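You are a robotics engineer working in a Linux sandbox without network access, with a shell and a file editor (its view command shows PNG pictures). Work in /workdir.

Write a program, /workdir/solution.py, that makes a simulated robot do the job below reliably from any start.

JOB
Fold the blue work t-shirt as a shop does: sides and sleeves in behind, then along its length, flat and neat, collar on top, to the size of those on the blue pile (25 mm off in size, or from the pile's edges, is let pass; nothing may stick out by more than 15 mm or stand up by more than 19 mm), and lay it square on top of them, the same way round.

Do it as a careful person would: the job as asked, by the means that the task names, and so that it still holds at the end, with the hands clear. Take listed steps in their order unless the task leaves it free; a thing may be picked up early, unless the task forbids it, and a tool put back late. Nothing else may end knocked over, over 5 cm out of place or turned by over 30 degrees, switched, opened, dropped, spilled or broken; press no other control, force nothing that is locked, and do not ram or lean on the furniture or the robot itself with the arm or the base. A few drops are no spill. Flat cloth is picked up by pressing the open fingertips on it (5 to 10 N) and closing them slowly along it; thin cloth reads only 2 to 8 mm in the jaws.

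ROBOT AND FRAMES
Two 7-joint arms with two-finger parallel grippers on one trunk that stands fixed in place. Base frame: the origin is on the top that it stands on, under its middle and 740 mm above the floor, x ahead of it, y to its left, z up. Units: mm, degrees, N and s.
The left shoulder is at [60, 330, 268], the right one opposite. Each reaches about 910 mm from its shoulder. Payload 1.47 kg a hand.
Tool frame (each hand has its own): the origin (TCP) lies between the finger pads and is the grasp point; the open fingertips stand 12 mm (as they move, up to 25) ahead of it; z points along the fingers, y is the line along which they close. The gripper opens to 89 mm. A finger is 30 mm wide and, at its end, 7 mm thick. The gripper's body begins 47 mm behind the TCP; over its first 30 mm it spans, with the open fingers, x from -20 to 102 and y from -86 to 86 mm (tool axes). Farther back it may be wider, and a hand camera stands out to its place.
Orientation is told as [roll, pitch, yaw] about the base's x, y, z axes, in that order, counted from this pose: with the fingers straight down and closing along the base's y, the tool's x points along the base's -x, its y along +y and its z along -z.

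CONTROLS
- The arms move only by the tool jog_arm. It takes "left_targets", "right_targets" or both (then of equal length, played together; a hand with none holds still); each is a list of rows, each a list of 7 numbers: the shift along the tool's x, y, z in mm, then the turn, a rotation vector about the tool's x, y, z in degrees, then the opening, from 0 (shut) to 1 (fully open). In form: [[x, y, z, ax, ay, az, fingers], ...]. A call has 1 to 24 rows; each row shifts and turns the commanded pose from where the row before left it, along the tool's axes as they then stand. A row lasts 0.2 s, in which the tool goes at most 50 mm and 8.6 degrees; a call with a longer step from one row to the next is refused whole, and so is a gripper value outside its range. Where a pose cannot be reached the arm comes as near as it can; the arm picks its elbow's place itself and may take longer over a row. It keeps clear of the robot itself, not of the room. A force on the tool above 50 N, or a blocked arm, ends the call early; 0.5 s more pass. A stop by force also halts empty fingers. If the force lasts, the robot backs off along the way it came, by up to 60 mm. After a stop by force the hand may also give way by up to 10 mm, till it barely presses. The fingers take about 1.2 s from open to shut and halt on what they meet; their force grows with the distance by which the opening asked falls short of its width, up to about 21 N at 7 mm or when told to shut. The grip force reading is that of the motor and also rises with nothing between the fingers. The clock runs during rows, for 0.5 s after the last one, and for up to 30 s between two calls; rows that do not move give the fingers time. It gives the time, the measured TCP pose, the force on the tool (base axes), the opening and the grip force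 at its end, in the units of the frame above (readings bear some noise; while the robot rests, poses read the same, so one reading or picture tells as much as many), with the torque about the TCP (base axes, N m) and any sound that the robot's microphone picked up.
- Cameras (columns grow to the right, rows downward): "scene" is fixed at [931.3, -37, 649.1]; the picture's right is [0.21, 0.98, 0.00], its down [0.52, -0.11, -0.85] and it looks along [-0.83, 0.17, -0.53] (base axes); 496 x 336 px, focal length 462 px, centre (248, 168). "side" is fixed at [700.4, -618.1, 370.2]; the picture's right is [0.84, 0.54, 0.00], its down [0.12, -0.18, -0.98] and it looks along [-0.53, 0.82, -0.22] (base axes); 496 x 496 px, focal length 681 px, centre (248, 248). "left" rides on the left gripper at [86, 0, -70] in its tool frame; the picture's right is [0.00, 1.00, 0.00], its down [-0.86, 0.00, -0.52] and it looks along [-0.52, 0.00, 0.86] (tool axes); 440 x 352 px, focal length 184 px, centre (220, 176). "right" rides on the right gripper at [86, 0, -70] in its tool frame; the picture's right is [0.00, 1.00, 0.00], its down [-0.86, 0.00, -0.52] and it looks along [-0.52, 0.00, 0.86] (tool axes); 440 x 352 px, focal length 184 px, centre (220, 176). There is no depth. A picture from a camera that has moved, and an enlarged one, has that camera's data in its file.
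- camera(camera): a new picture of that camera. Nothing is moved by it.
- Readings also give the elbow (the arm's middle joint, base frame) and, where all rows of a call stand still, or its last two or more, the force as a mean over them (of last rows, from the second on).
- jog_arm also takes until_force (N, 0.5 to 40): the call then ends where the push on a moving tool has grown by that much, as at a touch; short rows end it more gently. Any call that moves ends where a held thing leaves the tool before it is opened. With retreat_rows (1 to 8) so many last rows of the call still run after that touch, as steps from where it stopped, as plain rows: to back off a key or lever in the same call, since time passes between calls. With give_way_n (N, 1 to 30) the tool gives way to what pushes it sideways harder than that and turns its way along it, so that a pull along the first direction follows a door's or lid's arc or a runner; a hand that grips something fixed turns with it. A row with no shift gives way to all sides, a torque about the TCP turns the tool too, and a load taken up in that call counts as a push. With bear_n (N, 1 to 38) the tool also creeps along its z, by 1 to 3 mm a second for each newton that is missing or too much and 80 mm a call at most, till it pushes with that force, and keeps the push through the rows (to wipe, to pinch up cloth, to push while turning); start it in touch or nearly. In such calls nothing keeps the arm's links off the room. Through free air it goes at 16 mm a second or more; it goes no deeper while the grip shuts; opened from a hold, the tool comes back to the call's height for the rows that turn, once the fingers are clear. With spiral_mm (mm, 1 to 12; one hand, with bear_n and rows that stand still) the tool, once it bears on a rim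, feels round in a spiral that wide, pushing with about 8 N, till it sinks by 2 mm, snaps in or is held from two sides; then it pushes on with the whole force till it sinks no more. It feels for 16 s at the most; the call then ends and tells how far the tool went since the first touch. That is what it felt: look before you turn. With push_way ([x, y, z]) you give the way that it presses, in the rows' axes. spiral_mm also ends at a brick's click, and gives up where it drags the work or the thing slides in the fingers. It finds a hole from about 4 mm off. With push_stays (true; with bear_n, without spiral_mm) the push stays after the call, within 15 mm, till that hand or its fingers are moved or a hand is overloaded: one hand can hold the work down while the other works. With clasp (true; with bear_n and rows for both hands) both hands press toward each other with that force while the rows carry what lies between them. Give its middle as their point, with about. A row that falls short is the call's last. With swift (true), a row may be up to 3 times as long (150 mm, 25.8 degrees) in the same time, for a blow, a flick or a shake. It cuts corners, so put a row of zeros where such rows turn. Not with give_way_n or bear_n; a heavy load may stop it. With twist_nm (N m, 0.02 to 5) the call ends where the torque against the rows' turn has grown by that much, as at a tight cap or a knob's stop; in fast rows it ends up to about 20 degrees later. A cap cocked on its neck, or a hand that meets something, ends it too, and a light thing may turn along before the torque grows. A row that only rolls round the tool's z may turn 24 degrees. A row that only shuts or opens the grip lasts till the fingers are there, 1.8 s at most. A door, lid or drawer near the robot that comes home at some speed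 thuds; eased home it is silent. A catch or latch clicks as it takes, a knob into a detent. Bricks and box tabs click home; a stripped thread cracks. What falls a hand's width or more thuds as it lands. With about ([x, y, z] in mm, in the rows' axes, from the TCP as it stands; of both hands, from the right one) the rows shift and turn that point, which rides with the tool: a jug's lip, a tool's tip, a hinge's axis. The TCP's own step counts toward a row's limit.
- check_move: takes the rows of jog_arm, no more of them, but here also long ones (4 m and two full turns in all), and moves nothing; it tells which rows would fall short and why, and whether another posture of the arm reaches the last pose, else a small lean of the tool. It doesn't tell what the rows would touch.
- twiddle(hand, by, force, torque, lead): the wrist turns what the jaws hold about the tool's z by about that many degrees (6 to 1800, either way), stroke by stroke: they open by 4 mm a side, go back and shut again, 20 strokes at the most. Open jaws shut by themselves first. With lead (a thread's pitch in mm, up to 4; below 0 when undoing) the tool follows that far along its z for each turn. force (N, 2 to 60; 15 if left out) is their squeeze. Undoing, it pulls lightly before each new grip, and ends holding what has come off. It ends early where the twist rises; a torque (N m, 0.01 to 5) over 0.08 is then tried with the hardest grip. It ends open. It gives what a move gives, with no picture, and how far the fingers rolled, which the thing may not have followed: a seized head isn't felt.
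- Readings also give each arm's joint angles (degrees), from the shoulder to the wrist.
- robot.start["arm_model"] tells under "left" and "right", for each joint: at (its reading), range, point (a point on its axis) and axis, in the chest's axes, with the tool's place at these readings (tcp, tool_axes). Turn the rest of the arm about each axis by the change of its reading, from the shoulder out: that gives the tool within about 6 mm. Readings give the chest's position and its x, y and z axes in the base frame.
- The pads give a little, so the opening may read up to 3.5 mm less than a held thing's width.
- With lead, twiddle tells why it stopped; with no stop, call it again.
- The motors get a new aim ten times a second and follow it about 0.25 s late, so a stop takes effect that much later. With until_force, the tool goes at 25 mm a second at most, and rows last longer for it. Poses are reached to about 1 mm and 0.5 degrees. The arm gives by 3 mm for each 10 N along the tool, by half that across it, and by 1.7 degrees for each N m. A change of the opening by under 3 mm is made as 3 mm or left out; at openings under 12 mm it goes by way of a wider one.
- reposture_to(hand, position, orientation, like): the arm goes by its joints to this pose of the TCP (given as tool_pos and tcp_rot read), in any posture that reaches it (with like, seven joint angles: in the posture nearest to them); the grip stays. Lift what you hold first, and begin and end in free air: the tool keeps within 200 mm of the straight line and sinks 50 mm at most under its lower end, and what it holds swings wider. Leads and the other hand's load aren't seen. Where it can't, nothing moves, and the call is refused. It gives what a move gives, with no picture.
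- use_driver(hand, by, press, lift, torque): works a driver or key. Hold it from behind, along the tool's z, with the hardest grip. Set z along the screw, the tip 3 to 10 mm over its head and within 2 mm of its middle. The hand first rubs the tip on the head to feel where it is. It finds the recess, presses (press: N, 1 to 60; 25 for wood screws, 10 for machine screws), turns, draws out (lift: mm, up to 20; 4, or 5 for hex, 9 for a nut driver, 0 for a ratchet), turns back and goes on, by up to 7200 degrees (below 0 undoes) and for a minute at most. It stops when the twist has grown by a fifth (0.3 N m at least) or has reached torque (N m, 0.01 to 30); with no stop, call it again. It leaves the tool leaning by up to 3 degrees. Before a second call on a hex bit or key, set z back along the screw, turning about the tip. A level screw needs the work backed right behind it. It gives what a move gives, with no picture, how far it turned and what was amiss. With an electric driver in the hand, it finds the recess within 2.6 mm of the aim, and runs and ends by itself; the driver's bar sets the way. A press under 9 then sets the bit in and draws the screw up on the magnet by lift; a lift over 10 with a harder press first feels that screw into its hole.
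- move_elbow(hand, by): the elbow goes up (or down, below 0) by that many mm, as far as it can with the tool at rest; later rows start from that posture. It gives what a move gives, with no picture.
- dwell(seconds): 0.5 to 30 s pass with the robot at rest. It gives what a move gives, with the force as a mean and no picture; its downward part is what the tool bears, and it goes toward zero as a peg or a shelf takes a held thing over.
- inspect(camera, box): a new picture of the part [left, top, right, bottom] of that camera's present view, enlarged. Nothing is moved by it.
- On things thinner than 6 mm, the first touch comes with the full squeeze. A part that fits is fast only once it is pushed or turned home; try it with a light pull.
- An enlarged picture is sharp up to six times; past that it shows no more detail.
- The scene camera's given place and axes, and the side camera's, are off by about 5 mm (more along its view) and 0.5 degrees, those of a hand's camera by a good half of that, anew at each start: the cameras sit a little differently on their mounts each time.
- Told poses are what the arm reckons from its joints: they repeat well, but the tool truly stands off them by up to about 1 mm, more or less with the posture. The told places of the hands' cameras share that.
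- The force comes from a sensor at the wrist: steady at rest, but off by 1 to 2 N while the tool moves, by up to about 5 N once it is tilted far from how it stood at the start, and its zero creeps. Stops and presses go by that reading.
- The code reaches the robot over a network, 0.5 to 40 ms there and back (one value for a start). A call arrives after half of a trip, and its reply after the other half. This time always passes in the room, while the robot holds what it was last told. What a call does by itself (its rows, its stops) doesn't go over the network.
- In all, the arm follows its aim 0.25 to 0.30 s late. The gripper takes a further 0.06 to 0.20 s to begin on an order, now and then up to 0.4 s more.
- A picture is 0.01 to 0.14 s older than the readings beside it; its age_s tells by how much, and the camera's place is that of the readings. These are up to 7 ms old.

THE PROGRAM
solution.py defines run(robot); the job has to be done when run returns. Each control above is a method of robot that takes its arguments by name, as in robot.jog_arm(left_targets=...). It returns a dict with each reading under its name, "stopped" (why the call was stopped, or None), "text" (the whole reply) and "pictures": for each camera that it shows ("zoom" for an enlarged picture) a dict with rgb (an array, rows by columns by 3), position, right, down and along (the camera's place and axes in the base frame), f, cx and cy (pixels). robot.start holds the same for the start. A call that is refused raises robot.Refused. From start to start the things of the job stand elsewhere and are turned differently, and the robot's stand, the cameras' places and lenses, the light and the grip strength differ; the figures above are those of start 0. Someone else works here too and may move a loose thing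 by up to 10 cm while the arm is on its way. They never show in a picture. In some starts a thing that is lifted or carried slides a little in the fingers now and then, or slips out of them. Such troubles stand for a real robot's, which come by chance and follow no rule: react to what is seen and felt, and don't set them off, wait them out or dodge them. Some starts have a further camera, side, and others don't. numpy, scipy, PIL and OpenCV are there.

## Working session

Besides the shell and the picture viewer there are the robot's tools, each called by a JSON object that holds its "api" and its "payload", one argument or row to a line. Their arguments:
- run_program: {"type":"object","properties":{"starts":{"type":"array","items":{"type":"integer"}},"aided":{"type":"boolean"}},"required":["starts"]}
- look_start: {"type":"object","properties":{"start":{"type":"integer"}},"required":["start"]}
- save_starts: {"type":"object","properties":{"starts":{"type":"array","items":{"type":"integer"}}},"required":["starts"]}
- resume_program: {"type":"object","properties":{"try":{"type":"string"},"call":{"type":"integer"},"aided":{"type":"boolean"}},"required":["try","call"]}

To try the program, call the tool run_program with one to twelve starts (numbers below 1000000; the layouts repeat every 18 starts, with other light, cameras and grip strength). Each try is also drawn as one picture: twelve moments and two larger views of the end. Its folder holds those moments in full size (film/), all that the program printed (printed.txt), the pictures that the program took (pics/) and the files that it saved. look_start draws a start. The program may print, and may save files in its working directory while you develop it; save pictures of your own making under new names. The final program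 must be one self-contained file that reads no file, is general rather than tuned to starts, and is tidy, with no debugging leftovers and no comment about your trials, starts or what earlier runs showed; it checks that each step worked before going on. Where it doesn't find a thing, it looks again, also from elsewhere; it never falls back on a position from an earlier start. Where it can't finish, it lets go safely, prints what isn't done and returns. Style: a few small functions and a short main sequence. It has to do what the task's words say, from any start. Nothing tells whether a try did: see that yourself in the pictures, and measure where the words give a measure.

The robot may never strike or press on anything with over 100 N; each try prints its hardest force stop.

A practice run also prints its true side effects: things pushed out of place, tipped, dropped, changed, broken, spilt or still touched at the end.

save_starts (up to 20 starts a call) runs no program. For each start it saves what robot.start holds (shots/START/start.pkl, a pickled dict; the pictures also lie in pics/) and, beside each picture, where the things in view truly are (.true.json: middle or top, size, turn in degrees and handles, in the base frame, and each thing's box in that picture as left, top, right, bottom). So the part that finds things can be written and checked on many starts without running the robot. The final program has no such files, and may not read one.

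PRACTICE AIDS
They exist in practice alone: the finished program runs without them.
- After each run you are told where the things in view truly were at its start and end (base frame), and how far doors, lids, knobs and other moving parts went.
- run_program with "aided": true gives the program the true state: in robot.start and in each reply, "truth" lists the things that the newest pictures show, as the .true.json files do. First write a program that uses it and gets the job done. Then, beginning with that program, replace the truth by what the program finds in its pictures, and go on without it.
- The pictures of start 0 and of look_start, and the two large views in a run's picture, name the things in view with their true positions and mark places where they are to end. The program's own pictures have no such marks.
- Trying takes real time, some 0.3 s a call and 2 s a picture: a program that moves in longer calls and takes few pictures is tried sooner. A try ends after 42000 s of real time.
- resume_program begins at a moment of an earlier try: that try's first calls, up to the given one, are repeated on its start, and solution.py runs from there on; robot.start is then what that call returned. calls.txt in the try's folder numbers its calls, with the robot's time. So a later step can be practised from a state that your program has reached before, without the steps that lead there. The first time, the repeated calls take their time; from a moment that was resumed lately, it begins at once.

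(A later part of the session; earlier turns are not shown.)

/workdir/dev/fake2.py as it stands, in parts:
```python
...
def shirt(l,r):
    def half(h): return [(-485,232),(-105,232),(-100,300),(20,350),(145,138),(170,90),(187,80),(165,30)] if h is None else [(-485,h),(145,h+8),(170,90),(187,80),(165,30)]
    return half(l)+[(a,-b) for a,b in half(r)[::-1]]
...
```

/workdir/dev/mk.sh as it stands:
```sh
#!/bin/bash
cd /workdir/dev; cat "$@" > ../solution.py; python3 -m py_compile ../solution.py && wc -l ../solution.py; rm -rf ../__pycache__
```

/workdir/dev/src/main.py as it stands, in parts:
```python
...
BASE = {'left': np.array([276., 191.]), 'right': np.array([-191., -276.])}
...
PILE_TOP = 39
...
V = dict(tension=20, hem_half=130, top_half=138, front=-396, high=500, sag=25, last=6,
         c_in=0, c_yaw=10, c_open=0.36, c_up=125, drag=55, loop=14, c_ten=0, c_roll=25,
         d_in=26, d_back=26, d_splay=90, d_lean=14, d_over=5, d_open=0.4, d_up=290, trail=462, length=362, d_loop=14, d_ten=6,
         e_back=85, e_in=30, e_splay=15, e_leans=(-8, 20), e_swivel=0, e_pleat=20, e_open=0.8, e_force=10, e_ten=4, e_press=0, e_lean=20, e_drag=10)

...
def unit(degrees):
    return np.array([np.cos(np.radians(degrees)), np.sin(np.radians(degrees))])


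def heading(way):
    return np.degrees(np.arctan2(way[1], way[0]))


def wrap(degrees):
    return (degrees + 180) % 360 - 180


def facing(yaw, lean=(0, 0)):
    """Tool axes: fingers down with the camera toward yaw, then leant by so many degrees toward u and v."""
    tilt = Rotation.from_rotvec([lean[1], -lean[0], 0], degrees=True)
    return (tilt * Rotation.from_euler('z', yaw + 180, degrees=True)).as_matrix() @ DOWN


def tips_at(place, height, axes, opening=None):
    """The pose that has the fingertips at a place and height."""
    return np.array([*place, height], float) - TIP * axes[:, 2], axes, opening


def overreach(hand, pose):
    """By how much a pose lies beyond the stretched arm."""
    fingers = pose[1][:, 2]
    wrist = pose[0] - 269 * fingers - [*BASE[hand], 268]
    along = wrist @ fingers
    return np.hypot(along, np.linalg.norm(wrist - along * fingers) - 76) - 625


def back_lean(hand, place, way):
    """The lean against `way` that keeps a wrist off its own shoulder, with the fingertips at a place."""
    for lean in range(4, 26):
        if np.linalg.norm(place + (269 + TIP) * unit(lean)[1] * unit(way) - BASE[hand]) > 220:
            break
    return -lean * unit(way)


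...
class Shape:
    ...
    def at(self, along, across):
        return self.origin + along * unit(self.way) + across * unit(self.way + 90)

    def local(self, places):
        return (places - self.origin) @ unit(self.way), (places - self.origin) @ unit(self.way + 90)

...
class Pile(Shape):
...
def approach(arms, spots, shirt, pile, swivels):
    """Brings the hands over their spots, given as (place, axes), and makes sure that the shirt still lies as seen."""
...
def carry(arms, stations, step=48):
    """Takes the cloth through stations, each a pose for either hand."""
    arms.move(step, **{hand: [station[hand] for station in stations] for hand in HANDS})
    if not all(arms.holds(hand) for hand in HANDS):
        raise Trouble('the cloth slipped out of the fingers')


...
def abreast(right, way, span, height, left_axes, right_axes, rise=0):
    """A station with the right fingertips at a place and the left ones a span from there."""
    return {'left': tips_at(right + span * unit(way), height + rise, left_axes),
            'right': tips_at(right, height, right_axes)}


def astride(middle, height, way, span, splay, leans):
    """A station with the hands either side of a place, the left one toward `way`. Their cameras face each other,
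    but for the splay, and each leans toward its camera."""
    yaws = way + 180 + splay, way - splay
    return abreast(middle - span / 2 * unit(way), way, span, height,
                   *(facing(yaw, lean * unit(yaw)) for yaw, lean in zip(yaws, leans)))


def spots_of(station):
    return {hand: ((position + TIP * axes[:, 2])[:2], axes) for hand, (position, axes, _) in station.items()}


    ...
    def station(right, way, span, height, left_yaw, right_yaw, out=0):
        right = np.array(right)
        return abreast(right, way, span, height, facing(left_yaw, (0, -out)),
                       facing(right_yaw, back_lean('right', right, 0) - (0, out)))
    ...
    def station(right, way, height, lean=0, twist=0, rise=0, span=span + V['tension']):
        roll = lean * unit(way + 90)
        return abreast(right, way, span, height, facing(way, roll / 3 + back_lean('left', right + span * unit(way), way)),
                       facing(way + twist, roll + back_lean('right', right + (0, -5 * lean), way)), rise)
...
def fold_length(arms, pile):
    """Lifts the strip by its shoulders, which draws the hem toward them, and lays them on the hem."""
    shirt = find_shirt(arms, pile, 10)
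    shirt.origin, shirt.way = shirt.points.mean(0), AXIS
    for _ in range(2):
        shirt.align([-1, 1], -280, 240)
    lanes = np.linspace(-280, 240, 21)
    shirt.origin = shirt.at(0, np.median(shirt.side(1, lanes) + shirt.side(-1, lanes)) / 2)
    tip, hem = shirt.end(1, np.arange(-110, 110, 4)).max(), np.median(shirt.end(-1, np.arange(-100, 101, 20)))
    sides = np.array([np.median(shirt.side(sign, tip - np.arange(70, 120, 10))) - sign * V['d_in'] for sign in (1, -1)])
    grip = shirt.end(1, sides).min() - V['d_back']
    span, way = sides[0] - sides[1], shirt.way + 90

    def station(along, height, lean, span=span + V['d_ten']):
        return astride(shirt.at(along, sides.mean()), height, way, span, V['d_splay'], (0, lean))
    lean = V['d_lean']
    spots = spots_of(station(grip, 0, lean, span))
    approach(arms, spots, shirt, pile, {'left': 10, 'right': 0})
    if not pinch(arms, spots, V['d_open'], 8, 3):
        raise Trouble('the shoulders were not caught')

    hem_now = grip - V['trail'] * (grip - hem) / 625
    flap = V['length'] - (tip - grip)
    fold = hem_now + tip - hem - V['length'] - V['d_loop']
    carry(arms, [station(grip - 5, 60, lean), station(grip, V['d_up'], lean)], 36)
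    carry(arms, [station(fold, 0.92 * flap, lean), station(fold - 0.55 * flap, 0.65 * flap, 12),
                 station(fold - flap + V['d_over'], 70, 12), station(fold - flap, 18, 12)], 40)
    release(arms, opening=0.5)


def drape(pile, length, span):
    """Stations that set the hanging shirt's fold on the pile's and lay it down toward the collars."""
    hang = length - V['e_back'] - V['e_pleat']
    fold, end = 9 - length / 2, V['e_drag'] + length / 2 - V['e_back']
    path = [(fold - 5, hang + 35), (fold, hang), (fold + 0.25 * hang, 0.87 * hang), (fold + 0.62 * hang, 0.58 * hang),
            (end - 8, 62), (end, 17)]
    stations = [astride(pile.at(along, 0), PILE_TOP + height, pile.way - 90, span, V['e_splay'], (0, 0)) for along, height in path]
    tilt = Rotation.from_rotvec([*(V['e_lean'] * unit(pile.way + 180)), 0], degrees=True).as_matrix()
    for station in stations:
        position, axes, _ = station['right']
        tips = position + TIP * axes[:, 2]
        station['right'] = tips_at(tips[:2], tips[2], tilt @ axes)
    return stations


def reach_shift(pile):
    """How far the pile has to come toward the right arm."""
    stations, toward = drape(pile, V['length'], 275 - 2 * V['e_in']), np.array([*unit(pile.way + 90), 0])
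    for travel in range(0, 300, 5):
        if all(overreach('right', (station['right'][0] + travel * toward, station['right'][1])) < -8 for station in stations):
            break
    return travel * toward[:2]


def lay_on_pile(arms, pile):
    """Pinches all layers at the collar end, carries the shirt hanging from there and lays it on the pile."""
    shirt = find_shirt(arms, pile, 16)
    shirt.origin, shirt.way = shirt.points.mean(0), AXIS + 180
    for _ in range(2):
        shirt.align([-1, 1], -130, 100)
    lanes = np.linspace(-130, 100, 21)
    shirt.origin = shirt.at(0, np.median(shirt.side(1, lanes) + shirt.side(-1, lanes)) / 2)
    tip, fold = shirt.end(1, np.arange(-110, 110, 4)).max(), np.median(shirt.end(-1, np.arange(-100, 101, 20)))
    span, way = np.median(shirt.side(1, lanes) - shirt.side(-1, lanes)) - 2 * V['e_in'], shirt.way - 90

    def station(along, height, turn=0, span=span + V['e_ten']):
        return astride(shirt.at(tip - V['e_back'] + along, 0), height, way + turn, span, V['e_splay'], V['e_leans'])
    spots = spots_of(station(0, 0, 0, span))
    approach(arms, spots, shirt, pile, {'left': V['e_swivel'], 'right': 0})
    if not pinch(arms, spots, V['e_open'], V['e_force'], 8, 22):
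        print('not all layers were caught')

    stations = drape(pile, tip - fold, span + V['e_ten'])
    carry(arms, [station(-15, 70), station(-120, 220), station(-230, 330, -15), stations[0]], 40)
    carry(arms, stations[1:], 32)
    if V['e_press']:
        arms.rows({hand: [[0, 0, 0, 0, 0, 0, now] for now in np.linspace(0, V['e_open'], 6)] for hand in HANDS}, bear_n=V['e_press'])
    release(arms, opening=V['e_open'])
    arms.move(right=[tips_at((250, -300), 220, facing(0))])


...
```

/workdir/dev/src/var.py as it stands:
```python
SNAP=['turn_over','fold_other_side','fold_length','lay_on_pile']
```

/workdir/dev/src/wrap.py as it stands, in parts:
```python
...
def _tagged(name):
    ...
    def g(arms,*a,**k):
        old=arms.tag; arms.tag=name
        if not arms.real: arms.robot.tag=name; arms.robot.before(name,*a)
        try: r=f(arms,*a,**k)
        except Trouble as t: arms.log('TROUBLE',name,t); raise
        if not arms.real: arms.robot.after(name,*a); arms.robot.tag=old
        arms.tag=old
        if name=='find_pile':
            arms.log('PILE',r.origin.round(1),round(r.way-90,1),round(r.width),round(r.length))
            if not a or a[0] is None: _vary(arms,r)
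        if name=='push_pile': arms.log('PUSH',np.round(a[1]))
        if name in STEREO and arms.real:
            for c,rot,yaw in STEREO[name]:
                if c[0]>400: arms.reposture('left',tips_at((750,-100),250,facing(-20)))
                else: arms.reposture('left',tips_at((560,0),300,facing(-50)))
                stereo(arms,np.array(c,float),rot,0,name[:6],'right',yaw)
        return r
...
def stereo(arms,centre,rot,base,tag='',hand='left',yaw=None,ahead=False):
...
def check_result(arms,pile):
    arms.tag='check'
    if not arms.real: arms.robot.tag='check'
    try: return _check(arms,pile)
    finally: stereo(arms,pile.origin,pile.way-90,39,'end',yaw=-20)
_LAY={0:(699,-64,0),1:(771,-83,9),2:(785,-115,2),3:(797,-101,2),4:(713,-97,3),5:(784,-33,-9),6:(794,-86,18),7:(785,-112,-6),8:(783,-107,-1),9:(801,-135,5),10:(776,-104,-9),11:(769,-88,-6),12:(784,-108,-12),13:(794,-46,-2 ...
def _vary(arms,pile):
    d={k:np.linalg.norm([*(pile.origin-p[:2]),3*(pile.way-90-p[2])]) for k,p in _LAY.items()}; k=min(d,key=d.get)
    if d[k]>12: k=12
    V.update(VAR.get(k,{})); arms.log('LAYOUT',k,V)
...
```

```bash
cd /workdir/dev; python3 - <<'E'
s=open('src/main.py').read()
a=s.index("def astride("); b=s.index("def spots_of")
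s=s[:a]+'''def astride(middle, height, way, span, splay, leans, reach=0):
    """A station with the hands either side of a place, the left one toward `way`. Their cameras face each other,
    but for the splay, and each leans toward its camera; the right one also by `reach` toward the left one."""
    yaws = way + 180 + splay, way - splay
    return abreast(middle - span / 2 * unit(way), way, span, height, facing(yaws[0], leans[0] * unit(yaws[0])),
                   facing(yaws[1], leans[1] * unit(yaws[1]) + reach * unit(way)))


'''+s[b:]
s=s.replace("""    hem_now = grip - V['trail'] * (grip - hem) / 625
""","""    top = shirt.local(np.array([V['d_top'], 0]))[0]
    hem_now = top - V['trail'] * (grip - hem) / 625
""")
s=s.replace("""    carry(arms, [station(grip - 5, 60, lean), station(grip, V['d_up'], lean)], 36)
    carry(arms, [station(fold, 0.92 * flap, lean), station(fold - 0.55 * flap, 0.65 * flap, 12),""","""    carry(arms, [station(grip - 5, 60, lean), station(grip, 0.7 * V['d_up'], 28), station(top, V['d_up'], 40)], 36)
    carry(arms, [station(fold, 0.92 * flap, 25), station(fold - 0.55 * flap, 0.65 * flap, 12),""")
a=s.index("    path = [(fold - 5, hang + 35)"); b=s.index("def reach_shift")
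s=s[:a]+'''    path = [(fold - 5, hang + 35, 12), (fold, hang, 10), (fold + 0.25 * hang, 0.87 * hang, 8), (fold + 0.62 * hang, 0.58 * hang, 5),
            (end - 8, 62, 0), (end, 17, 0)]
    return [astride(pile.at(along, 0), PILE_TOP + height, pile.way - 90, span, V['e_splay'], (0, 0), V['e_lean'] + more)
            for along, height, more in path]


'''+s[b:]
s=s.replace("""    carry(arms, [station(-15, 70), station(-120, 220), station(-230, 330, -15), stations[0]], 40)
""","""    aloft = shirt.at(tip - V['e_back'] - 230, 0)
    over = pile.at(-pile.length / 2, 0)
    turning = [astride(aloft + share * (over - aloft), 335, way + share * (pile.way - 90 - way), span + V['e_ten'], V['e_splay'],
                       (1 - share) * np.array(V['e_leans']), share * (V['e_lean'] + 12)) for share in (0, 0.25, 0.5, 0.75)]
    carry(arms, [station(-15, 70), station(-120, 220), *turning, stations[0]], 40)
""")
s=s.replace("e_lean=20","e_lean=30").replace("d_up=290,","d_up=290, d_top=620,")
open('src/main.py','w').write(s)
E
./mk.sh src/main.py src/wrap.py src/var.py; python3 fake2.py 2 1 2>&1 | cut -c1-230 | tail -n +44
```

```text
734 ../solution.py
 57  89.9 fold_length l[526, -66, 32] q[-10, 3, 11, 152, -1, 25, 50] r[534, -290, 31] q[44, 55, 0, 71, 2, 40, -6]
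 58  93.5 fold_length l[526, -66, 32] q[-10, 3, 11, 152, -1, 25, 50] r[534, -290, 31] q[44, 55, 0, 71, 2, 40, -6]
 59  96.0 fold_length l[624, -57, 315] q[-14, -10, 4, 114, 1, 77, 38] r[622, -287, 309] q[43, 45, 2, 55, 3, 40, -7]
 60  99.9 fold_length l[158, -86, 43] q[3, -22, 73, 161, 41, 33, 88] r[167, -316, 42] q[43, -2, -3, 161, 11, 9, -20] !wall 6 up
 61 100.6 fold_length l[158, -86, 43] q[3, -22, 73, 161, 41, 33, 88] r[167, -316, 42] q[43, -2, -3, 161, 11, 9, -20]
 62 101.7 fold_length l[158, -86, 138] q[15, -41, 52, 155, 38, 59, 87] r[160, -316, 137] q[39, -22, -2, 159, 3, 32, -13] !wall 14 up
 63 103.9 find_pile  l[760, 96, 396] q[-48, -5, 0, 101, 31, 78, -83] r[160, -316, 137] q[39, -22, -2, 159, 3, 32, -13]
   # PILE [770.6 -84. ] 8.9 274 351
 65 106.1 push_pile  l[948, -56, 145] q[-24, 54, 0, 52, -3, 70, 31] r[160, -316, 137] q[39, -22, -2, 159, 3, 32, -13]
 66 107.6 push_pile  l[948, -56, 22] q[-24, 61, 0, 59, -3, 55, 32] r[160, -316, 137] q[39, -22, -2, 159, 3, 32, -13]
 67 109.9 push_pile  l[849, -72, 22] q[-19, 43, 0, 92, -5, 40, 38] r[160, -316, 137] q[39, -22, -2, 159, 3, 32, -13]
 68 111.2 push_pile  l[873, -68, 155] q[-21, 35, 0, 81, -4, 59, 35] r[160, -316, 137] q[39, -22, -2, 159, 3, 32, -13]
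   # PUSH [-74. -12.]
 69 113.4 find_pile  l[760, 96, 396] q[-48, -5, 0, 101, 31, 78, -83] r[160, -316, 137] q[39, -22, -2, 159, 3, 32, -13]
   # PILE [697.  -95.7] 8.8 274 351
 71 115.6 find_shirt l[550, 116, 336] q[-55, -47, 0, 143, 31, 82, -89] r[160, -316, 137] q[39, -22, -2, 159, 3, 32, -13]
 73 117.8 find_shirt l[550, 116, 336] q[-55, -47, 0, 143, 31, 82, -89] r[207, -332, 336] q[21, -4, 0, 105, 25, 96, -125]
 75 120.0 lay_on_pile l[188, -104, 145] q[59, -20, 0, 150, 5, 56, 31] r[207, -332, 336] q[21, -4, 0, 105, 25, 96, -125]
 76 122.2 lay_on_pile l[188, -104, 145] q[59, -20, 0, 150, 5, 56, 31] r[207, -315, 143] q[30, -5, 0, 138, 26, 52, -113]
 79 123.5 lay_on_pile l[188, -104, 47] q[60, -5, 0, 156, 8, 35, 29] r[207, -315, 45] q[31, 9, 1, 141, 34, 37, -123]
 80 127.9 lay_on_pile l[188, -104, 47] q[60, -5, 0, 156, 8, 35, 29] r[207, -315, 45] q[31, 9, 1, 141, 34, 37, -123]
 81 133.0 lay_on_pile l[807, -234, 335] q[-6, 50, 0, 28, 0, 96, -118] r[603, -286, 343] q[51, 39, -14, 62, 24, 40, -8] !wall 25 up !short -31 left
 82 136.7 lay_on_pile l[861, -16, 92] q[-25, 83, 91, 3, -90, 117, -127] r[564, -13, 78] q[77, 62, -20, 61, 17, 30, 20] !arms -15 Lelb-Rhand !short -85 left
 83 137.4 lay_on_pile l[861, -16, 92] q[-25, 83, 91, 3, -90, 117, -127] r[564, -13, 78] q[77, 62, -20, 61, 17, 30, 20] !arms -11 Lelb-Rhand
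 84 138.5 lay_on_pile l[854, -17, 181] q[-33, 62, 29, 31, -23, 110, -123] r[547, -15, 168] q[79, 50, -22, 67, 16, 36, 20] !arms 15 Lup2-Rf2 !short -19 left
 85 140.8 lay_on_pile l[854, -17, 181] q[-33, 62, 29, 31, -23, 110, -123] r[250, -300, 245] q[75, -7, -32, 121, -4, 65, 0]
 86 143.0 check      l[663, 99, 396] q[-49, -23, 0, 119, 31, 80, -83] r[250, -300, 245] q[75, -7, -32, 121, -4, 65, 0]
over [ -0. -10.  -2.  -3.] (None, 0)
 88 145.2 stereo     l[550, -22, 235] q[-3, -46, 0, 164, -20, 34, 36] r[250, -300, 245] q[75, -7, -32, 121, -4, 65, 0] !wall 13 elb
 89 145.9 stereo     l[550, -22, 235] q[-3, -46, 0, 164, -20, 34, 36] r[250, -300, 245] q[75, -7, -32, 121, -4, 65, 0] !wall 13 elb
 90 147.0 stereo     l[689, -1, 235] q[-5, -21, -15, 148, -20, 22, 21] r[250, -300, 245] q[75, -7, -32, 121, -4, 65, 0]
 91 148.1 stereo     l[707, -119, 235] q[-2, -5, -6, 133, -23, 24, 36] r[250, -300, 245] q[75, -7, -32, 121, -4, 65, 0]
 92 149.2 stereo     l[569, -141, 235] q[2, -21, 6, 146, -29, 31, 55] r[250, -300, 245] q[75, -7, -32, 121, -4, 65, 0]
 93 151.4 push_pile  l[511, -125, 144] q[14, -11, 0, 145, -21, 42, -97] r[250, -300, 245] q[75, -7, -32, 121, -4, 65, 0]
 94 152.9 push_pile  l[511, -125, 21] q[12, 9, -2, 148, -40, 21, -79] r[250, -300, 245] q[75, -7, -32, 121, -4, 65, 0]
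 95 155.2 push_pile  l[614, -109, 21] q[2, 16, -4, 139, -34, 19, -96] r[250, -300, 245] q[75, -7, -32, 121, -4, 65, 0]
 96 156.5 push_pile  l[589, -113, 154] q[3, -5, 0, 139, -20, 40, -108] r[250, -300, 245] q[75, -7, -32, 121, -4, 65, 0]
   # PUSH [74. 12.]
156 {'wall': (6, 'up', 'fold_length'), 'back': (-52, 'up', 'turn_over'), 'arms': (-15, 'Lelb-Rhand', 'lay_on_pile'), 'self': (27, 'r wri-sho', 'turn_over'), 'pole': (25, 'r body', 'turn_over'), 'lim': (2, 'r J4', 'turn_over'), 'sh
```

```bash
cd /workdir/dev; python3 - <<'E'
s=open('src/main.py').read()
a=s.index("def astride("); b=s.index("def spots_of")
s=s[:a]+'''def astride(middle, height, way, span, splay, leans, reach=(0, 0)):
    """A station with the hands either side of a place, the left one toward `way`. Their cameras face each other,
    but for the splay. Each hand leans toward its camera and, by its reach, toward `way`."""
    return abreast(middle - span / 2 * unit(way), way, span, height,
                   *(facing(yaw, lean * unit(yaw) + far * unit(way))
                     for yaw, lean, far in zip((way + 180 + splay, way - splay), leans, reach)))


'''+s[b:]
s=s.replace("""    def station(along, height, lean, span=span + V['d_ten']):
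        return astride(shirt.at(along, sides.mean()), height, way, span, V['d_splay'], (0, lean))
    lean = V['d_lean']
    spots = spots_of(station(grip, 0, lean, span))
    approach(arms, spots, shirt, pile, {'left': 10, 'right': 0})""","""    def station(along, height, lean, clear=0, span=span + V['d_ten']):
        return astride(shirt.at(along, sides.mean()), height, way, span, V['d_splay'], (0, lean), (clear, 0))
    lean = V['d_lean']
    spots = spots_of(station(grip, 0, lean, 0, span))
    approach(arms, spots, shirt, pile, {'left': V['d_swivel'], 'right': 0})""")
s=s.replace("""[station(fold, 0.92 * flap, 25), station(fold - 0.55 * flap, 0.65 * flap, 12),
                 station(fold - flap + V['d_over'], 70, 12), station(fold - flap, 18, 12)]""","""[station(fold, 0.92 * flap, 25, 12), station(fold - 0.55 * flap, 0.65 * flap, 12, 15),
                 station(fold - flap + V['d_over'], 70, 8, 12), station(fold - flap, 18, 8, 10)]""")
s=s.replace("(0, 0), V['e_lean'] + more)","(0, 0), (8 + more, V['e_lean'] + more))")
s=s.replace("share * (V['e_lean'] + 12))","(10 + 10 * share, share * (V['e_lean'] + 12)))")
s=s.replace("d_lean=14,","d_lean=14, d_swivel=0,")
open('src/main.py','w').write(s)
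E
./mk.sh src/main.py src/wrap.py src/var.py; python3 fake2.py 2 1 2>&1 | cut -c1-230 | tail -n +44 | grep -E "fold_length|lay_on|^[0-9]"; python3 fake2.py 1 0 2 5 6 9 12 16 2>&1 | grep -v "#" | cut -c1-250 | grep -vE "(spread|find_shirt|turn_over|fold_other_side) .*\] \!pole [23]. r body$"
```

```text
734 ../solution.py
 57  89.9 fold_length l[526, -66, 32] q[1, 3, 0, 152, 0, 25, 49] r[534, -290, 31] q[44, 55, 0, 71, 2, 40, -6]
 58  93.5 fold_length l[526, -66, 32] q[1, 3, 0, 152, 0, 25, 49] r[534, -290, 31] q[44, 55, 0, 71, 2, 40, -6]
 59  96.0 fold_length l[623, -57, 315] q[-3, -10, -6, 114, -1, 77, 40] r[622, -287, 309] q[43, 45, 2, 55, 3, 40, -7]
 60  99.9 fold_length l[158, -91, 43] q[20, -4, 47, 154, 11, 38, 105] r[169, -316, 43] q[40, -1, -1, 158, 5, 15, -15]
 61 100.6 fold_length l[158, -91, 43] q[20, -4, 47, 154, 11, 38, 105] r[169, -316, 43] q[40, -1, -1, 158, 5, 15, -15]
 62 101.7 fold_length l[158, -97, 137] q[23, -21, 41, 148, 20, 60, 98] r[163, -316, 137] q[39, -19, -1, 155, 2, 37, -12]
 75 120.0 lay_on_pile l[188, -104, 145] q[59, -20, 0, 150, 5, 56, 31] r[207, -332, 336] q[21, -4, 0, 105, 25, 96, -125]
 76 122.2 lay_on_pile l[188, -104, 145] q[59, -20, 0, 150, 5, 56, 31] r[207, -315, 143] q[30, -5, 0, 138, 26, 52, -113]
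 79 123.5 lay_on_pile l[188, -104, 47] q[60, -5, 0, 156, 8, 35, 29] r[207, -315, 45] q[31, 9, 1, 141, 34, 37, -123]
 80 127.9 lay_on_pile l[188, -104, 47] q[60, -5, 0, 156, 8, 35, 29] r[207, -315, 45] q[31, 9, 1, 141, 34, 37, -123]
 81 133.0 lay_on_pile l[819, -252, 347] q[9, 47, -27, 36, 5, 86, -118] r[603, -286, 343] q[51, 39, -14, 62, 24, 40, -8] !wall 27 up
 82 136.7 lay_on_pile l[782, 22, 81] q[3, 22, -29, 120, 12, 34, -144] r[564, -13, 78] q[77, 62, -20, 61, 17, 30, 20]
 83 137.4 lay_on_pile l[782, 22, 81] q[3, 22, -29, 120, 12, 34, -144] r[564, -13, 78] q[77, 62, -20, 61, 17, 30, 20]
 84 138.5 lay_on_pile l[777, 21, 175] q[7, 11, -33, 116, 3, 47, -139] r[547, -15, 168] q[79, 50, -22, 67, 16, 36, 20]
 85 140.8 lay_on_pile l[777, 21, 175] q[7, 11, -33, 116, 3, 47, -139] r[250, -300, 245] q[75, -7, -32, 121, -4, 65, 0]
156 {'wall': (13, 'elb', 'stereo'), 'back': (-52, 'up', 'turn_over'), 'arms': (20, 'Lbody-Rf2', 'spread'), 'self': (27, 'r wri-sho', 'turn_over'), 'pole': (25, 'r body', 'turn_over'), 'lim': (2, 'r J4', 'turn_over'), 'short': (0, 
start 0
 87 142.7 lay_on_pile l[754, -239, 348] q[25, 25, -32, 73, 0, 70, -123] r[535, -239, 343] q[61, 22, -16, 88, 7, 28, 14] !wall 27 up
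over [ -0. -12.  -4.  -4.] (None, 0)
 94 155.1 stereo     l[519, 20, 235] q[-4, -64, 0, 172, -16, 44, 30] r[250, -300, 245] q[67, -6, -25, 121, -3, 65, -1] !wall -28 elb
 95 155.8 stereo     l[519, 20, 235] q[-4, -64, 0, 172, -16, 44, 30] r[250, -300, 245] q[67, -6, -25, 121, -3, 65, -1] !wall -28 elb
 96 156.9 stereo     l[659, 20, 235] q[-9, -29, -13, 155, -20, 24, 19] r[250, -300, 245] q[67, -6, -25, 121, -3, 65, -1] !wall 3 elb
166 {'wall': (-28, 'elb', 'stereo'), 'back': (-52, 'up', 'turn_over'), 'self': (28, 'r wri-sho', 'turn_over'), 'pole': (25, 'r body', 'turn_over'), 'lim': (2, 'r J4', 'turn_over'), 'short': (0, 'left', 'push_pile'), 'arms': (26, 'Lcam-Rcam', 'lay_on_
start 2
 81 133.4 lay_on_pile l[793, -290, 347] q[12, 47, -25, 35, 4, 85, -121] r[573, -297, 343] q[55, 31, -16, 75, 19, 34, 0] !wall 27 up
over [  0. -10.  -3.  -3.] (None, 0)
 88 145.6 stereo     l[549, -37, 235] q[-1, -43, 0, 163, -22, 34, 40] r[250, -300, 245] q[73, -7, -30, 121, -4, 65, 0] !wall 19 elb
 89 146.3 stereo     l[549, -37, 235] q[-1, -43, 0, 163, -22, 34, 40] r[250, -300, 245] q[73, -7, -30, 121, -4, 65, 0] !wall 19 elb
157 {'wall': (19, 'elb', 'stereo'), 'back': (-52, 'up', 'turn_over'), 'arms': (24, 'Lbody-Rf2', 'spread'), 'self': (27, 'r wri-sho', 'turn_over'), 'pole': (25, 'r body', 'turn_over'), 'lim': (2, 'r J4', 'turn_over'), 'short': (0, 'left', 'push_pile')
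start 5
 14  19.5 spread     l[39, -109, 145] q[63, -11, 20, 142, 5, 48, 98] r[80, -480, 300] q[8, -27, 0, 131, 0, 76, -37] !pole 31 l wri
 16  20.8 spread     l[39, -109, 32] q[62, 7, 20, 147, -6, 26, 106] r[80, -480, 300] q[8, -27, 0, 131, 0, 76, -37] !pole 33 l wri
 91 147.9 lay_on_pile l[618, -150, 345] q[50, -9, -39, 108, -25, 72, -92] r[408, -190, 342] q[47, -1, 6, 115, 1, 28, 11] !wall 27 up
 93 152.3 lay_on_pile l[687, 66, 81] q[44, 9, -70, 143, 17, 27, -169] r[470, 100, 78] q[74, 55, 8, 67, -41, 41, 83] !arms -16 Lcol-Rf2
 94 153.0 lay_on_pile l[687, 66, 81] q[44, 9, -70, 143, 17, 27, -169] r[470, 100, 78] q[74, 55, 8, 67, -41, 41, 83] !arms -16 Lcol-Rf2
 95 154.1 lay_on_pile l[683, 66, 175] q[36, -21, -61, 138, -27, 47, -136] r[452, 102, 168] q[73, 45, 11, 70, -38, 49, 80] !arms -33 Lcol-Rf2
 96 156.6 lay_on_pile l[683, 66, 175] q[36, -21, -61, 138, -27, 47, -136] r[250, -300, 245] q[29, -6, 12, 121, 1, 65, -4] !arms -1 Lcol-Rf2
over [ -0. -11.  -3.  -3.] (None, 0)
 99 161.0 stereo     l[446, 96, 235] q[-2, -108, 0, 179, -12, 80, 23] r[250, -300, 245] q[29, -6, 12, 121, 1, 65, -4] !wall -71 elb
100 161.7 stereo     l[446, 96, 235] q[-2, -108, 0, 179, -12, 80, 23] r[250, -300, 245] q[29, -6, 12, 121, 1, 65, -4] !wall -71 elb
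101 162.8 stereo     l[584, 74, 235] q[-9, -55, -17, 168, -25, 37, 19] r[250, -300, 245] q[29, -6, 12, 121, 1, 65, -4] !wall -59 elb
102 163.9 stereo     l[565, -45, 235] q[-3, -39, 1, 160, -21, 31, 39] r[250, -300, 245] q[29, -6, 12, 121, 1, 65, -4] !wall -5 elb
103 165.0 stereo     l[427, -23, 235] q[13, -70, 14, 171, -10, 56, 50] r[250, -300, 245] q[29, -6, 12, 121, 1, 65, -4] !wall -59 elb
104 167.2 push_pile  l[388, 32, 144] q[24, -75, 0, 181, -14, 67, -115] r[250, -300, 245] q[29, -6, 12, 121, 1, 65, -4] !wall -92 elb !lim -0 l J4
105 168.7 push_pile  l[391, 23, 18] q[64, -52, -73, 181, -90, 57, -69] r[250, -300, 245] q[29, -6, 12, 121, 1, 65, -4] !wall -105 up !self 3 l wri-col !lim 0 l J4 !short -9 left
106 173.2 push_pile  l[627, -8, 21] q[80, -52, -100, 146, -92, 51, -96] r[250, -300, 245] q[29, -6, 12, 121, 1, 65, -4] !wall -44 elb !self 9 l wri-col !lim 1 l J4
107 174.5 push_pile  l[602, -4, 154] q[61, -53, -67, 149, -67, 64, -108] r[250, -300, 245] q[29, -6, 12, 121, 1, 65, -4] !wall -47 elb
174 {'wall': (-105, 'up', 'push_pile'), 'back': (-52, 'up', 'turn_over'), 'arms': (-33, 'Lcol-Rf2', 'lay_on_pile'), 'self': (3, 'l wri-col', 'push_pile'), 'pole': (25, 'r body', 'turn_over'), 'lim': (0, 'l J4', 'push_pile'), 'short': (-9, 'left', 'pu
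start 6
 81 134.8 lay_on_pile l[794, -268, 347] q[8, 53, -24, 23, 2, 95, -107] r[586, -335, 343] q[42, 37, -8, 63, 32, 45, -26] !wall 27 up
over [ -1. -10.  -3.  -3.] (None, 0)
 88 146.8 stereo     l[497, -72, 235] q[13, -44, 0, 162, -29, 41, 57] r[250, -300, 245] q[73, -7, -30, 121, -4, 65, 0] !wall 5 elb
 89 147.5 stereo     l[497, -72, 235] q[13, -44, 0, 162, -29, 41, 57] r[250, -300, 245] q[73, -7, -30, 121, -4, 65, 0] !wall 5 elb
 90 148.6 stereo     l[631, -30, 235] q[7, -29, -19, 153, -35, 28, 40] r[250, -300, 245] q[73, -7, -30, 121, -4, 65, 0] !wall 12 elb
159 {'wall': (5, 'elb', 'stereo'), 'back': (-52, 'up', 'turn_over'), 'arms': (26, 'Lcam-Rcam', 'lay_on_pile'), 'self': (28, 'r wri-sho', 'turn_over'), 'pole': (25, 'r body', 'turn_over'), 'lim': (2, 'r J4', 'turn_over'), 'short': (-2, 'left', 'lay_on
start 9
 81 133.4 lay_on_pile l[803, -294, 335] q[6, 58, -22, 17, 5, 92, -118] r[599, -328, 343] q[49, 39, -15, 63, 25, 40, -8] !wall 27 up !short -24 left
 82 137.1 lay_on_pile l[875, -69, 91] q[-20, 83, -95, 3, 90, 110, -139] r[579, -53, 78] q[74, 63, -20, 60, 17, 31, 21] !short -85 left
 84 138.9 lay_on_pile l[867, -66, 182] q[-10, 64, -40, 30, 29, 104, -144] r[561, -54, 168] q[77, 51, -23, 66, 16, 36, 21] !arms -11 Lup-Rf2 !short -17 left
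over [  0. -10.  -3.  -3.] (None, 0)
157 {'wall': (27, 'up', 'lay_on_pile'), 'back': (-52, 'up', 'turn_over'), 'self': (27, 'r wri-sho', 'turn_over'), 'pole': (25, 'r body', 'turn_over'), 'lim': (2, 'r J4', 'turn_over'), 'short': (-85, 'left', 'lay_on_pile'), 'arms': (-11, 'Lup-Rf2', 'l
start 12
 87 143.1 lay_on_pile l[643, -216, 353] q[42, 7, -35, 93, -14, 72, -100] r[431, -247, 349] q[47, 3, 0, 110, 6, 30, 5] !wall 26 up
over [ -0. -10.  -4.  -3.] (None, 0)
 95 156.6 stereo     l[487, 26, 235] q[3, -74, 0, 174, -18, 53, 35] r[250, -300, 245] q[38, -6, 4, 121, 0, 65, -3] !wall -62 elb
 96 157.3 stereo     l[487, 26, 235] q[3, -74, 0, 174, -18, 53, 35] r[250, -300, 245] q[38, -6, 4, 121, 0, 65, -3] !wall -62 elb
 97 158.4 stereo     l[624, -3, 235] q[-5, -33, -11, 157, -25, 27, 29] r[250, -300, 245] q[38, -6, 4, 121, 0, 65, -3] !wall -27 elb
 99 160.6 stereo     l[463, -92, 235] q[8, -45, 14, 161, -18, 41, 56] r[250, -300, 245] q[38, -6, 4, 121, 0, 65, -3] !wall 17 up
100 162.8 push_pile  l[427, -33, 144] q[18, -44, 0, 171, -17, 45, -118] r[250, -300, 245] q[38, -6, 4, 121, 0, 65, -3] !wall -1 up
101 164.3 push_pile  l[427, -33, 21] q[-12, -11, 21, 174, -49, 8, -91] r[250, -300, 245] q[38, -6, 4, 121, 0, 65, -3] !wall 11 up
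170 {'wall': (-62, 'elb', 'stereo'), 'back': (-52, 'up', 'turn_over'), 'arms': (26, 'Lbody-Rf2', 'spread'), 'self': (27, 'r wri-sho', 'turn_over'), 'pole': (25, 'r body', 'turn_over'), 'lim': (2, 'r J4', 'turn_over'), 'short': (0, 'left', 'push_pile'
start 16
 87 142.1 lay_on_pile l[808, -214, 348] q[15, 36, -31, 56, 2, 80, -113] r[597, -276, 343] q[49, 38, -10, 62, 28, 42, -18] !wall 26 up
over [  0. -10.  -5.  -3.] (None, 0)
 94 154.3 stereo     l[513, -12, 235] q[3, -57, 0, 169, -21, 42, 40] r[250, -300, 245] q[76, -7, -32, 121, -4, 65, 0] !wall -24 elb
 95 155.0 stereo     l[513, -12, 235] q[3, -57, 0, 169, -21, 42, 40] r[250, -300, 245] q[76, -7, -32, 121, -4, 65, 0] !wall -24 elb
 96 156.1 stereo     l[647, 28, 235] q[-4, -33, -19, 156, -27, 26, 24] r[250, -300, 245] q[76, -7, -32, 121, -4, 65, 0] !wall -5 elb
165 {'wall': (-24, 'elb', 'stereo'), 'back': (-52, 'up', 'turn_over'), 'self': (27, 'r wri-sho', 'turn_over'), 'pole': (25, 'r body', 'turn_over'), 'lim': (2, 'r J4', 'turn_over'), 'short': (0, 'left', 'push_pile'), 'arms': (26, 'Lcam-Rcam', 'lay_on_grep: warning: stray \ before !
```

```bash
cd /workdir/dev; python3 - <<'E'
s=open('src/main.py').read()
a=s.index("def astride("); b=s.index("def spots_of")
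s=s[:a]+'''def astride(middle, height, way, span, splay, leans, clear=0):
    """A station with the hands either side of a place, the left one toward `way`. Their cameras face each other,
    but for the splay, and each leans toward its camera; the left one also by `clear` toward `way`."""
    half, left, right = span / 2 * unit(way), way + 180 + splay, way - splay
    return {'left': reaching('left', middle + half, height, left, leans[0] * unit(left) + clear * unit(way)),
            'right': reaching('right', middle - half, height, right, leans[1] * unit(right))}


'''+s[b:]
s=s.replace('''def back_lean(''','''def reaching(hand, place, height, yaw, lean):
    """The pose that has the fingertips at a place and height, leant outward by as much more as the arm needs."""
    for more in range(0, 47, 2):
        pose = tips_at(place, height, facing(yaw, lean + more * unit(heading(place - BASE[hand]))))
        if overreach(hand, pose) < -20:
            break
    return pose


def back_lean(''')
s=s.replace("(0, lean), (clear, 0))","(0, lean), clear)")
s=s.replace("station(grip, 0.7 * V['d_up'], 28), station(top, V['d_up'], 40)]","station(grip, 0.7 * V['d_up'], lean), station(top, V['d_up'], lean)]").replace("station(fold, 0.92 * flap, 25, 12)","station(fold, 0.92 * flap, lean, 12)")
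a=s.index("    path = [(fold - 5, hang + 35, 12)"); b=s.index("def lay_on_pile")
s=s[:a]+'''    path = [(fold - 5, hang + 35), (fold, hang), (fold + 0.25 * hang, 0.87 * hang), (fold + 0.62 * hang, 0.58 * hang),
            (end - 8, 62), (end, 17)]
    return [astride(pile.at(along, 0), PILE_TOP + height, pile.way - 90, span, V['e_splay'], (0, V['e_leans'][1]), 5)
            for along, height in path]


def reach_shift(pile):
    """How far the pile has to come toward the right arm."""
    for travel in range(0, 300, 5):
        if np.linalg.norm(pile.at(100, 107 + travel) - BASE['right']) < V['e_reach']:
            break
    return travel * unit(pile.way + 90)


'''+s[b:]
s=s.replace("(1 - share) * np.array(V['e_leans']), (10 + 10 * share, share * (V['e_lean'] + 12)))","(0, V['e_leans'][1]), 20 - 15 * share)")
s=s.replace("e_lean=30","e_reach=840")
open('src/main.py','w').write(s)
s=open('src/wrap.py').read()
s=s.replace("finally: stereo(arms,pile.origin,pile.way-90,39,'end',yaw=-20)","finally: arms.pile=pile")
s+='''
_run=run
def run(robot):
    _run(robot); a=_arms
    if hasattr(a,'pile'): p=find_pile_end(a); stereo(a,p[0],p[1],39,'end',yaw=-40)
def find_pile_end(a): return a.home.origin,a.home.way-90
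'''
s=s.replace("if not a or a[0] is None: _vary(arms,r)","if not a or a[0] is None: _vary(arms,r); arms.home=r")
open('src/wrap.py','w').write(s)
E
./mk.sh src/main.py src/wrap.py src/var.py; python3 fake2.py 2 1 2>&1 | cut -c1-230 | tail -n +44 | grep -E "fold_length|lay_on|^[0-9]"; python3 fake2.py 1 0 2 5 6 9 12 13 16 17 2>&1 | grep -v "# [PL]I*[LA]" | cut -c1-250 | grep -vE "(spread|find_shirt|turn_over|fold_other_side) .*\] .pole [23]. r body$"
```

```text
748 ../solution.py
 57  89.9 fold_length l[526, -66, 32] q[1, 3, 0, 152, 0, 25, 49] r[534, -290, 31] q[44, 55, 0, 71, 2, 40, -6]
 58  93.5 fold_length l[526, -66, 32] q[1, 3, 0, 152, 0, 25, 49] r[534, -290, 31] q[44, 55, 0, 71, 2, 40, -6]
 59  96.0 fold_length l[623, -57, 315] q[-3, -10, -6, 114, -1, 77, 40] r[620, -286, 308] q[44, 42, 0, 64, 2, 30, -6]
 60  99.9 fold_length l[158, -91, 43] q[20, -4, 47, 154, 11, 38, 105] r[169, -316, 43] q[41, -1, -3, 158, 5, 15, -15]
 61 100.6 fold_length l[158, -91, 43] q[20, -4, 47, 154, 11, 38, 105] r[169, -316, 43] q[41, -1, -3, 158, 5, 15, -15]
 62 101.7 fold_length l[158, -97, 137] q[23, -21, 41, 148, 20, 60, 98] r[163, -316, 137] q[40, -19, -2, 155, 1, 37, -12]
 75 119.6 lay_on_pile l[188, -104, 145] q[59, -20, 0, 150, 5, 56, 31] r[207, -332, 336] q[21, -4, 0, 105, 25, 96, -125]
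 76 121.8 lay_on_pile l[188, -104, 145] q[59, -20, 0, 150, 5, 56, 31] r[207, -315, 143] q[30, -5, 0, 138, 26, 52, -113]
 79 123.1 lay_on_pile l[188, -104, 47] q[60, -5, 0, 156, 8, 35, 29] r[207, -315, 45] q[31, 9, 1, 141, 34, 37, -123]
 80 127.5 lay_on_pile l[188, -104, 47] q[60, -5, 0, 156, 8, 35, 29] r[207, -315, 45] q[31, 9, 1, 141, 34, 37, -123]
 81 132.8 lay_on_pile l[838, -242, 347] q[14, 31, -30, 68, 14, 59, -125] r[621, -279, 342] q[56, 42, -18, 61, 15, 33, -1] !wall 27 up
 82 136.5 lay_on_pile l[803, 26, 81] q[2, 27, -31, 112, 17, 41, -150] r[582, -8, 76] q[78, 65, -21, 61, 13, 21, 25]
 83 137.2 lay_on_pile l[803, 26, 81] q[2, 27, -31, 112, 17, 41, -150] r[582, -8, 76] q[78, 65, -21, 61, 13, 21, 25]
 84 138.3 lay_on_pile l[800, 25, 176] q[6, 18, -35, 108, 10, 53, -145] r[560, -10, 164] q[81, 51, -23, 71, 12, 25, 24]
 85 140.8 lay_on_pile l[800, 25, 176] q[6, 18, -35, 108, 10, 53, -145] r[250, -300, 245] q[74, -7, -31, 121, -4, 65, 0]
156 {'wall': (27, 'up', 'lay_on_pile'), 'back': (-52, 'up', 'turn_over'), 'arms': (20, 'Lbody-Rf2', 'spread'), 'self': (27, 'r wri-sho', 'turn_over'), 'pole': (25, 'r body', 'turn_over'), 'lim': (2, 'r J4', 'turn_over'), 'short': 
start 0
   # PUSH [63. -0.]
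   # PUSH [-80.   0.]
 87 142.5 lay_on_pile l[781, -235, 348] q[20, 27, -33, 72, 13, 67, -132] r[563, -236, 345] q[61, 35, -18, 64, 5, 49, 17] !wall 27 up
over [  0. -12.  -2.  -3.] (None, 0)
   # PUSH [16. -0.]
165 {'wall': (27, 'up', 'lay_on_pile'), 'back': (-52, 'up', 'turn_over'), 'self': (28, 'r wri-sho', 'turn_over'), 'pole': (25, 'r body', 'turn_over'), 'lim': (2, 'r J4', 'turn_over'), 'short': (0, 'left', 'stereo'), 'arms': (26, 'Lcam-Rcam', 'lay_on_
start 2
   # PUSH [-75.  -3.]
 81 133.4 lay_on_pile l[812, -282, 347] q[15, 32, -28, 66, 14, 59, -128] r[594, -294, 343] q[56, 38, -19, 63, 11, 41, 8] !wall 27 up
over [ -0. -10.  -3.  -3.] (None, 0)
   # PUSH [75.  3.]
157 {'wall': (27, 'up', 'lay_on_pile'), 'back': (-52, 'up', 'turn_over'), 'arms': (24, 'Lbody-Rf2', 'spread'), 'self': (27, 'r wri-sho', 'turn_over'), 'pole': (25, 'r body', 'turn_over'), 'lim': (2, 'r J4', 'turn_over'), 'short': (0, 'left', 'stereo'
start 5
   # PUSH [12. -2.]
 14  19.5 spread     l[39, -109, 145] q[63, -11, 20, 142, 5, 48, 98] r[80, -480, 300] q[8, -27, 0, 131, 0, 76, -37] !pole 31 l wri
 16  20.8 spread     l[39, -109, 32] q[62, 7, 20, 147, -6, 26, 106] r[80, -480, 300] q[8, -27, 0, 131, 0, 76, -37] !pole 33 l wri
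   # PUSH [-163.   27.]
 87 142.5 lay_on_pile l[670, -162, 356] q[41, 9, -46, 89, 0, 80, -114] r[461, -200, 355] q[59, 20, -8, 78, -1, 61, 12] !wall 26 up
 88 143.6 lay_on_pile l[708, -196, 347] q[30, 22, -42, 76, 13, 83, -140] r[491, -159, 345] q[67, 27, -12, 71, -7, 61, 38] !arms 13 Lfore-Rf2
 89 147.3 lay_on_pile l[751, 75, 81] q[11, 18, -42, 128, 20, 35, -175] r[528, 107, 75] q[85, 64, -17, 61, -14, 22, 72] !arms 11 Lcol-Rf2 !lim 0 l J7
 90 148.0 lay_on_pile l[751, 75, 81] q[11, 18, -42, 128, 20, 35, -175] r[528, 107, 75] q[85, 64, -17, 61, -14, 22, 72] !arms 13 Lcol-Rf2 !lim 0 l J7
 91 149.1 lay_on_pile l[748, 76, 176] q[17, 5, -49, 124, 4, 48, -163] r[506, 105, 162] q[87, 50, -17, 71, -14, 26, 70] !arms 2 Lcol-Rf2
over [ -0. -10.  -3.  -3.] (None, 0)
 95 156.2 push_pile  l[447, 22, 144] q[7, -58, 0, 177, -13, 51, -129] r[250, -300, 245] q[55, -6, -12, 121, -1, 65, -2] !wall -33 elb
 96 157.7 push_pile  l[447, 22, 21] q[9, -16, -21, 177, -73, 12, -85] r[250, -300, 245] q[55, -6, -12, 121, -1, 65, -2] !wall -24 elb !self 10 l wri-col !lim 0 l J4
   # PUSH [150. -25.]
169 {'wall': (-33, 'elb', 'push_pile'), 'back': (-52, 'up', 'turn_over'), 'arms': (2, 'Lcol-Rf2', 'lay_on_pile'), 'self': (10, 'l wri-col', 'push_pile'), 'pole': (25, 'r body', 'turn_over'), 'lim': (0, 'l J7', 'lay_on_pile'), 'short': (0, 'left', 'st
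start 6
   # PUSH [-57. -18.]
 81 133.6 lay_on_pile l[802, -197, 356] q[19, 26, -35, 72, 8, 69, -100] r[614, -312, 349] q[47, 39, -9, 64, 24, 32, -35] !wall 27 up
over [-1. -9. -1. -3.] (None, 0)
   # PUSH [57. 18.]
158 {'wall': (27, 'up', 'lay_on_pile'), 'back': (-52, 'up', 'turn_over'), 'arms': (26, 'Lcam-Rcam', 'lay_on_pile'), 'self': (28, 'r wri-sho', 'turn_over'), 'pole': (25, 'r body', 'turn_over'), 'lim': (2, 'r J4', 'turn_over'), 'short': (0, 'left', 'st
start 9
   # PUSH [-80.  -7.]
 81 133.4 lay_on_pile l[767, -250, 356] q[22, 26, -31, 71, 7, 68, -104] r[567, -331, 352] q[48, 33, -13, 66, 17, 46, -20] !wall 27 up
over [ -0. -10.  -3.  -3.] (None, 0)
   # PUSH [80.  7.]
158 {'wall': (27, 'up', 'lay_on_pile'), 'back': (-52, 'up', 'turn_over'), 'self': (27, 'r wri-sho', 'turn_over'), 'pole': (25, 'r body', 'turn_over'), 'lim': (2, 'r J4', 'turn_over'), 'short': (0, 'left', 'stereo'), 'arms': (26, 'Lcam-Rcam', 'lay_on_
start 12
   # PUSH [10. -2.]
   # PUSH [-132.   28.]
 87 142.3 lay_on_pile l[686, -225, 357] q[32, 19, -37, 77, 5, 80, -115] r[476, -255, 356] q[56, 22, -11, 76, 2, 61, 7] !wall 26 up
 88 143.4 lay_on_pile l[724, -271, 349] q[25, 26, -32, 71, 12, 72, -137] r[511, -227, 347] q[63, 28, -16, 70, -4, 57, 34] !arms 19 Lfore-Rf2
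 89 147.1 lay_on_pile l[784, -4, 81] q[8, 26, -33, 115, 20, 40, -170] r[563, 39, 75] q[81, 64, -19, 62, -8, 21, 66] !arms 13 Lfore-Rf2
over [-2. -9. -3. -4.] (None, 0)
   # PUSH [122. -25.]
168 {'wall': (26, 'up', 'lay_on_pile'), 'back': (-52, 'up', 'turn_over'), 'arms': (13, 'Lfore-Rf2', 'lay_on_pile'), 'self': (27, 'r wri-sho', 'turn_over'), 'pole': (25, 'r body', 'turn_over'), 'lim': (2, 'r J4', 'turn_over'), 'short': (0, 'left', 'st
start 13
   # PUSH [-125.    5.]
 81 134.4 lay_on_pile l[762, -217, 349] q[21, 27, -36, 70, 14, 76, -135] r[543, -209, 346] q[64, 32, -17, 67, 1, 51, 23] !wall 27 up
over [ -0. -10.  -3.  -3.] (None, 0)
   # PUSH [125.  -5.]
159 {'wall': (27, 'up', 'lay_on_pile'), 'back': (-52, 'up', 'turn_over'), 'arms': (20, 'Lbody-Rf2', 'spread'), 'self': (27, 'r wri-sho', 'turn_over'), 'pole': (25, 'r body', 'turn_over'), 'lim': (2, 'r J4', 'turn_over'), 'short': (0, 'left', 'stereo'
start 16
   # PUSH [58. 17.]
   # PUSH [-29.  -9.]
 87 141.3 lay_on_pile l[828, -178, 351] q[16, 28, -36, 70, 12, 68, -114] r[625, -264, 344] q[53, 41, -12, 64, 20, 28, -20] !wall 26 up
over [  1. -10.  -3.  -3.] (None, 0)
   # PUSH [-29.  -8.]
 99 160.9 stereo     l[550, 19, 235] q[-15, -56, 0, 170, 9, 36, -16] r[250, -300, 245] q[78, -7, -35, 121, -5, 65, 1] !wall 16 elb
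100 161.6 stereo     l[550, 19, 235] q[-15, -56, 0, 170, 9, 36, -16] r[250, -300, 245] q[78, -7, -35, 121, -5, 65, 1] !wall 16 elb
165 {'wall': (16, 'elb', 'stereo'), 'back': (-52, 'up', 'turn_over'), 'self': (27, 'r wri-sho', 'turn_over'), 'pole': (25, 'r body', 'turn_over'), 'lim': (2, 'r J4', 'turn_over'), 'short': (0, 'left', 'stereo'), 'arms': (26, 'Lcam-Rcam', 'lay_on_pile
start 17
   # PUSH [-95.  -0.]
 81 133.4 lay_on_pile l[775, -210, 348] q[21, 26, -36, 72, 13, 72, -133] r[555, -210, 345] q[63, 33, -17, 67, 3, 48, 20] !wall 27 up
over [  0. -12.  -2.  -4.] (None, 0)
   # PUSH [94.  2.]
157 {'wall': (27, 'up', 'lay_on_pile'), 'back': (-52, 'up', 'turn_over'), 'arms': (26, 'Lcam-Rcam', 'lay_on_pile'), 'self': (27, 'r wri-sho', 'turn_over'), 'pole': (25, 'r body', 'turn_over'), 'lim': (2, 'r J4', 'turn_over'), 'short': (0, 'left', 'st
```

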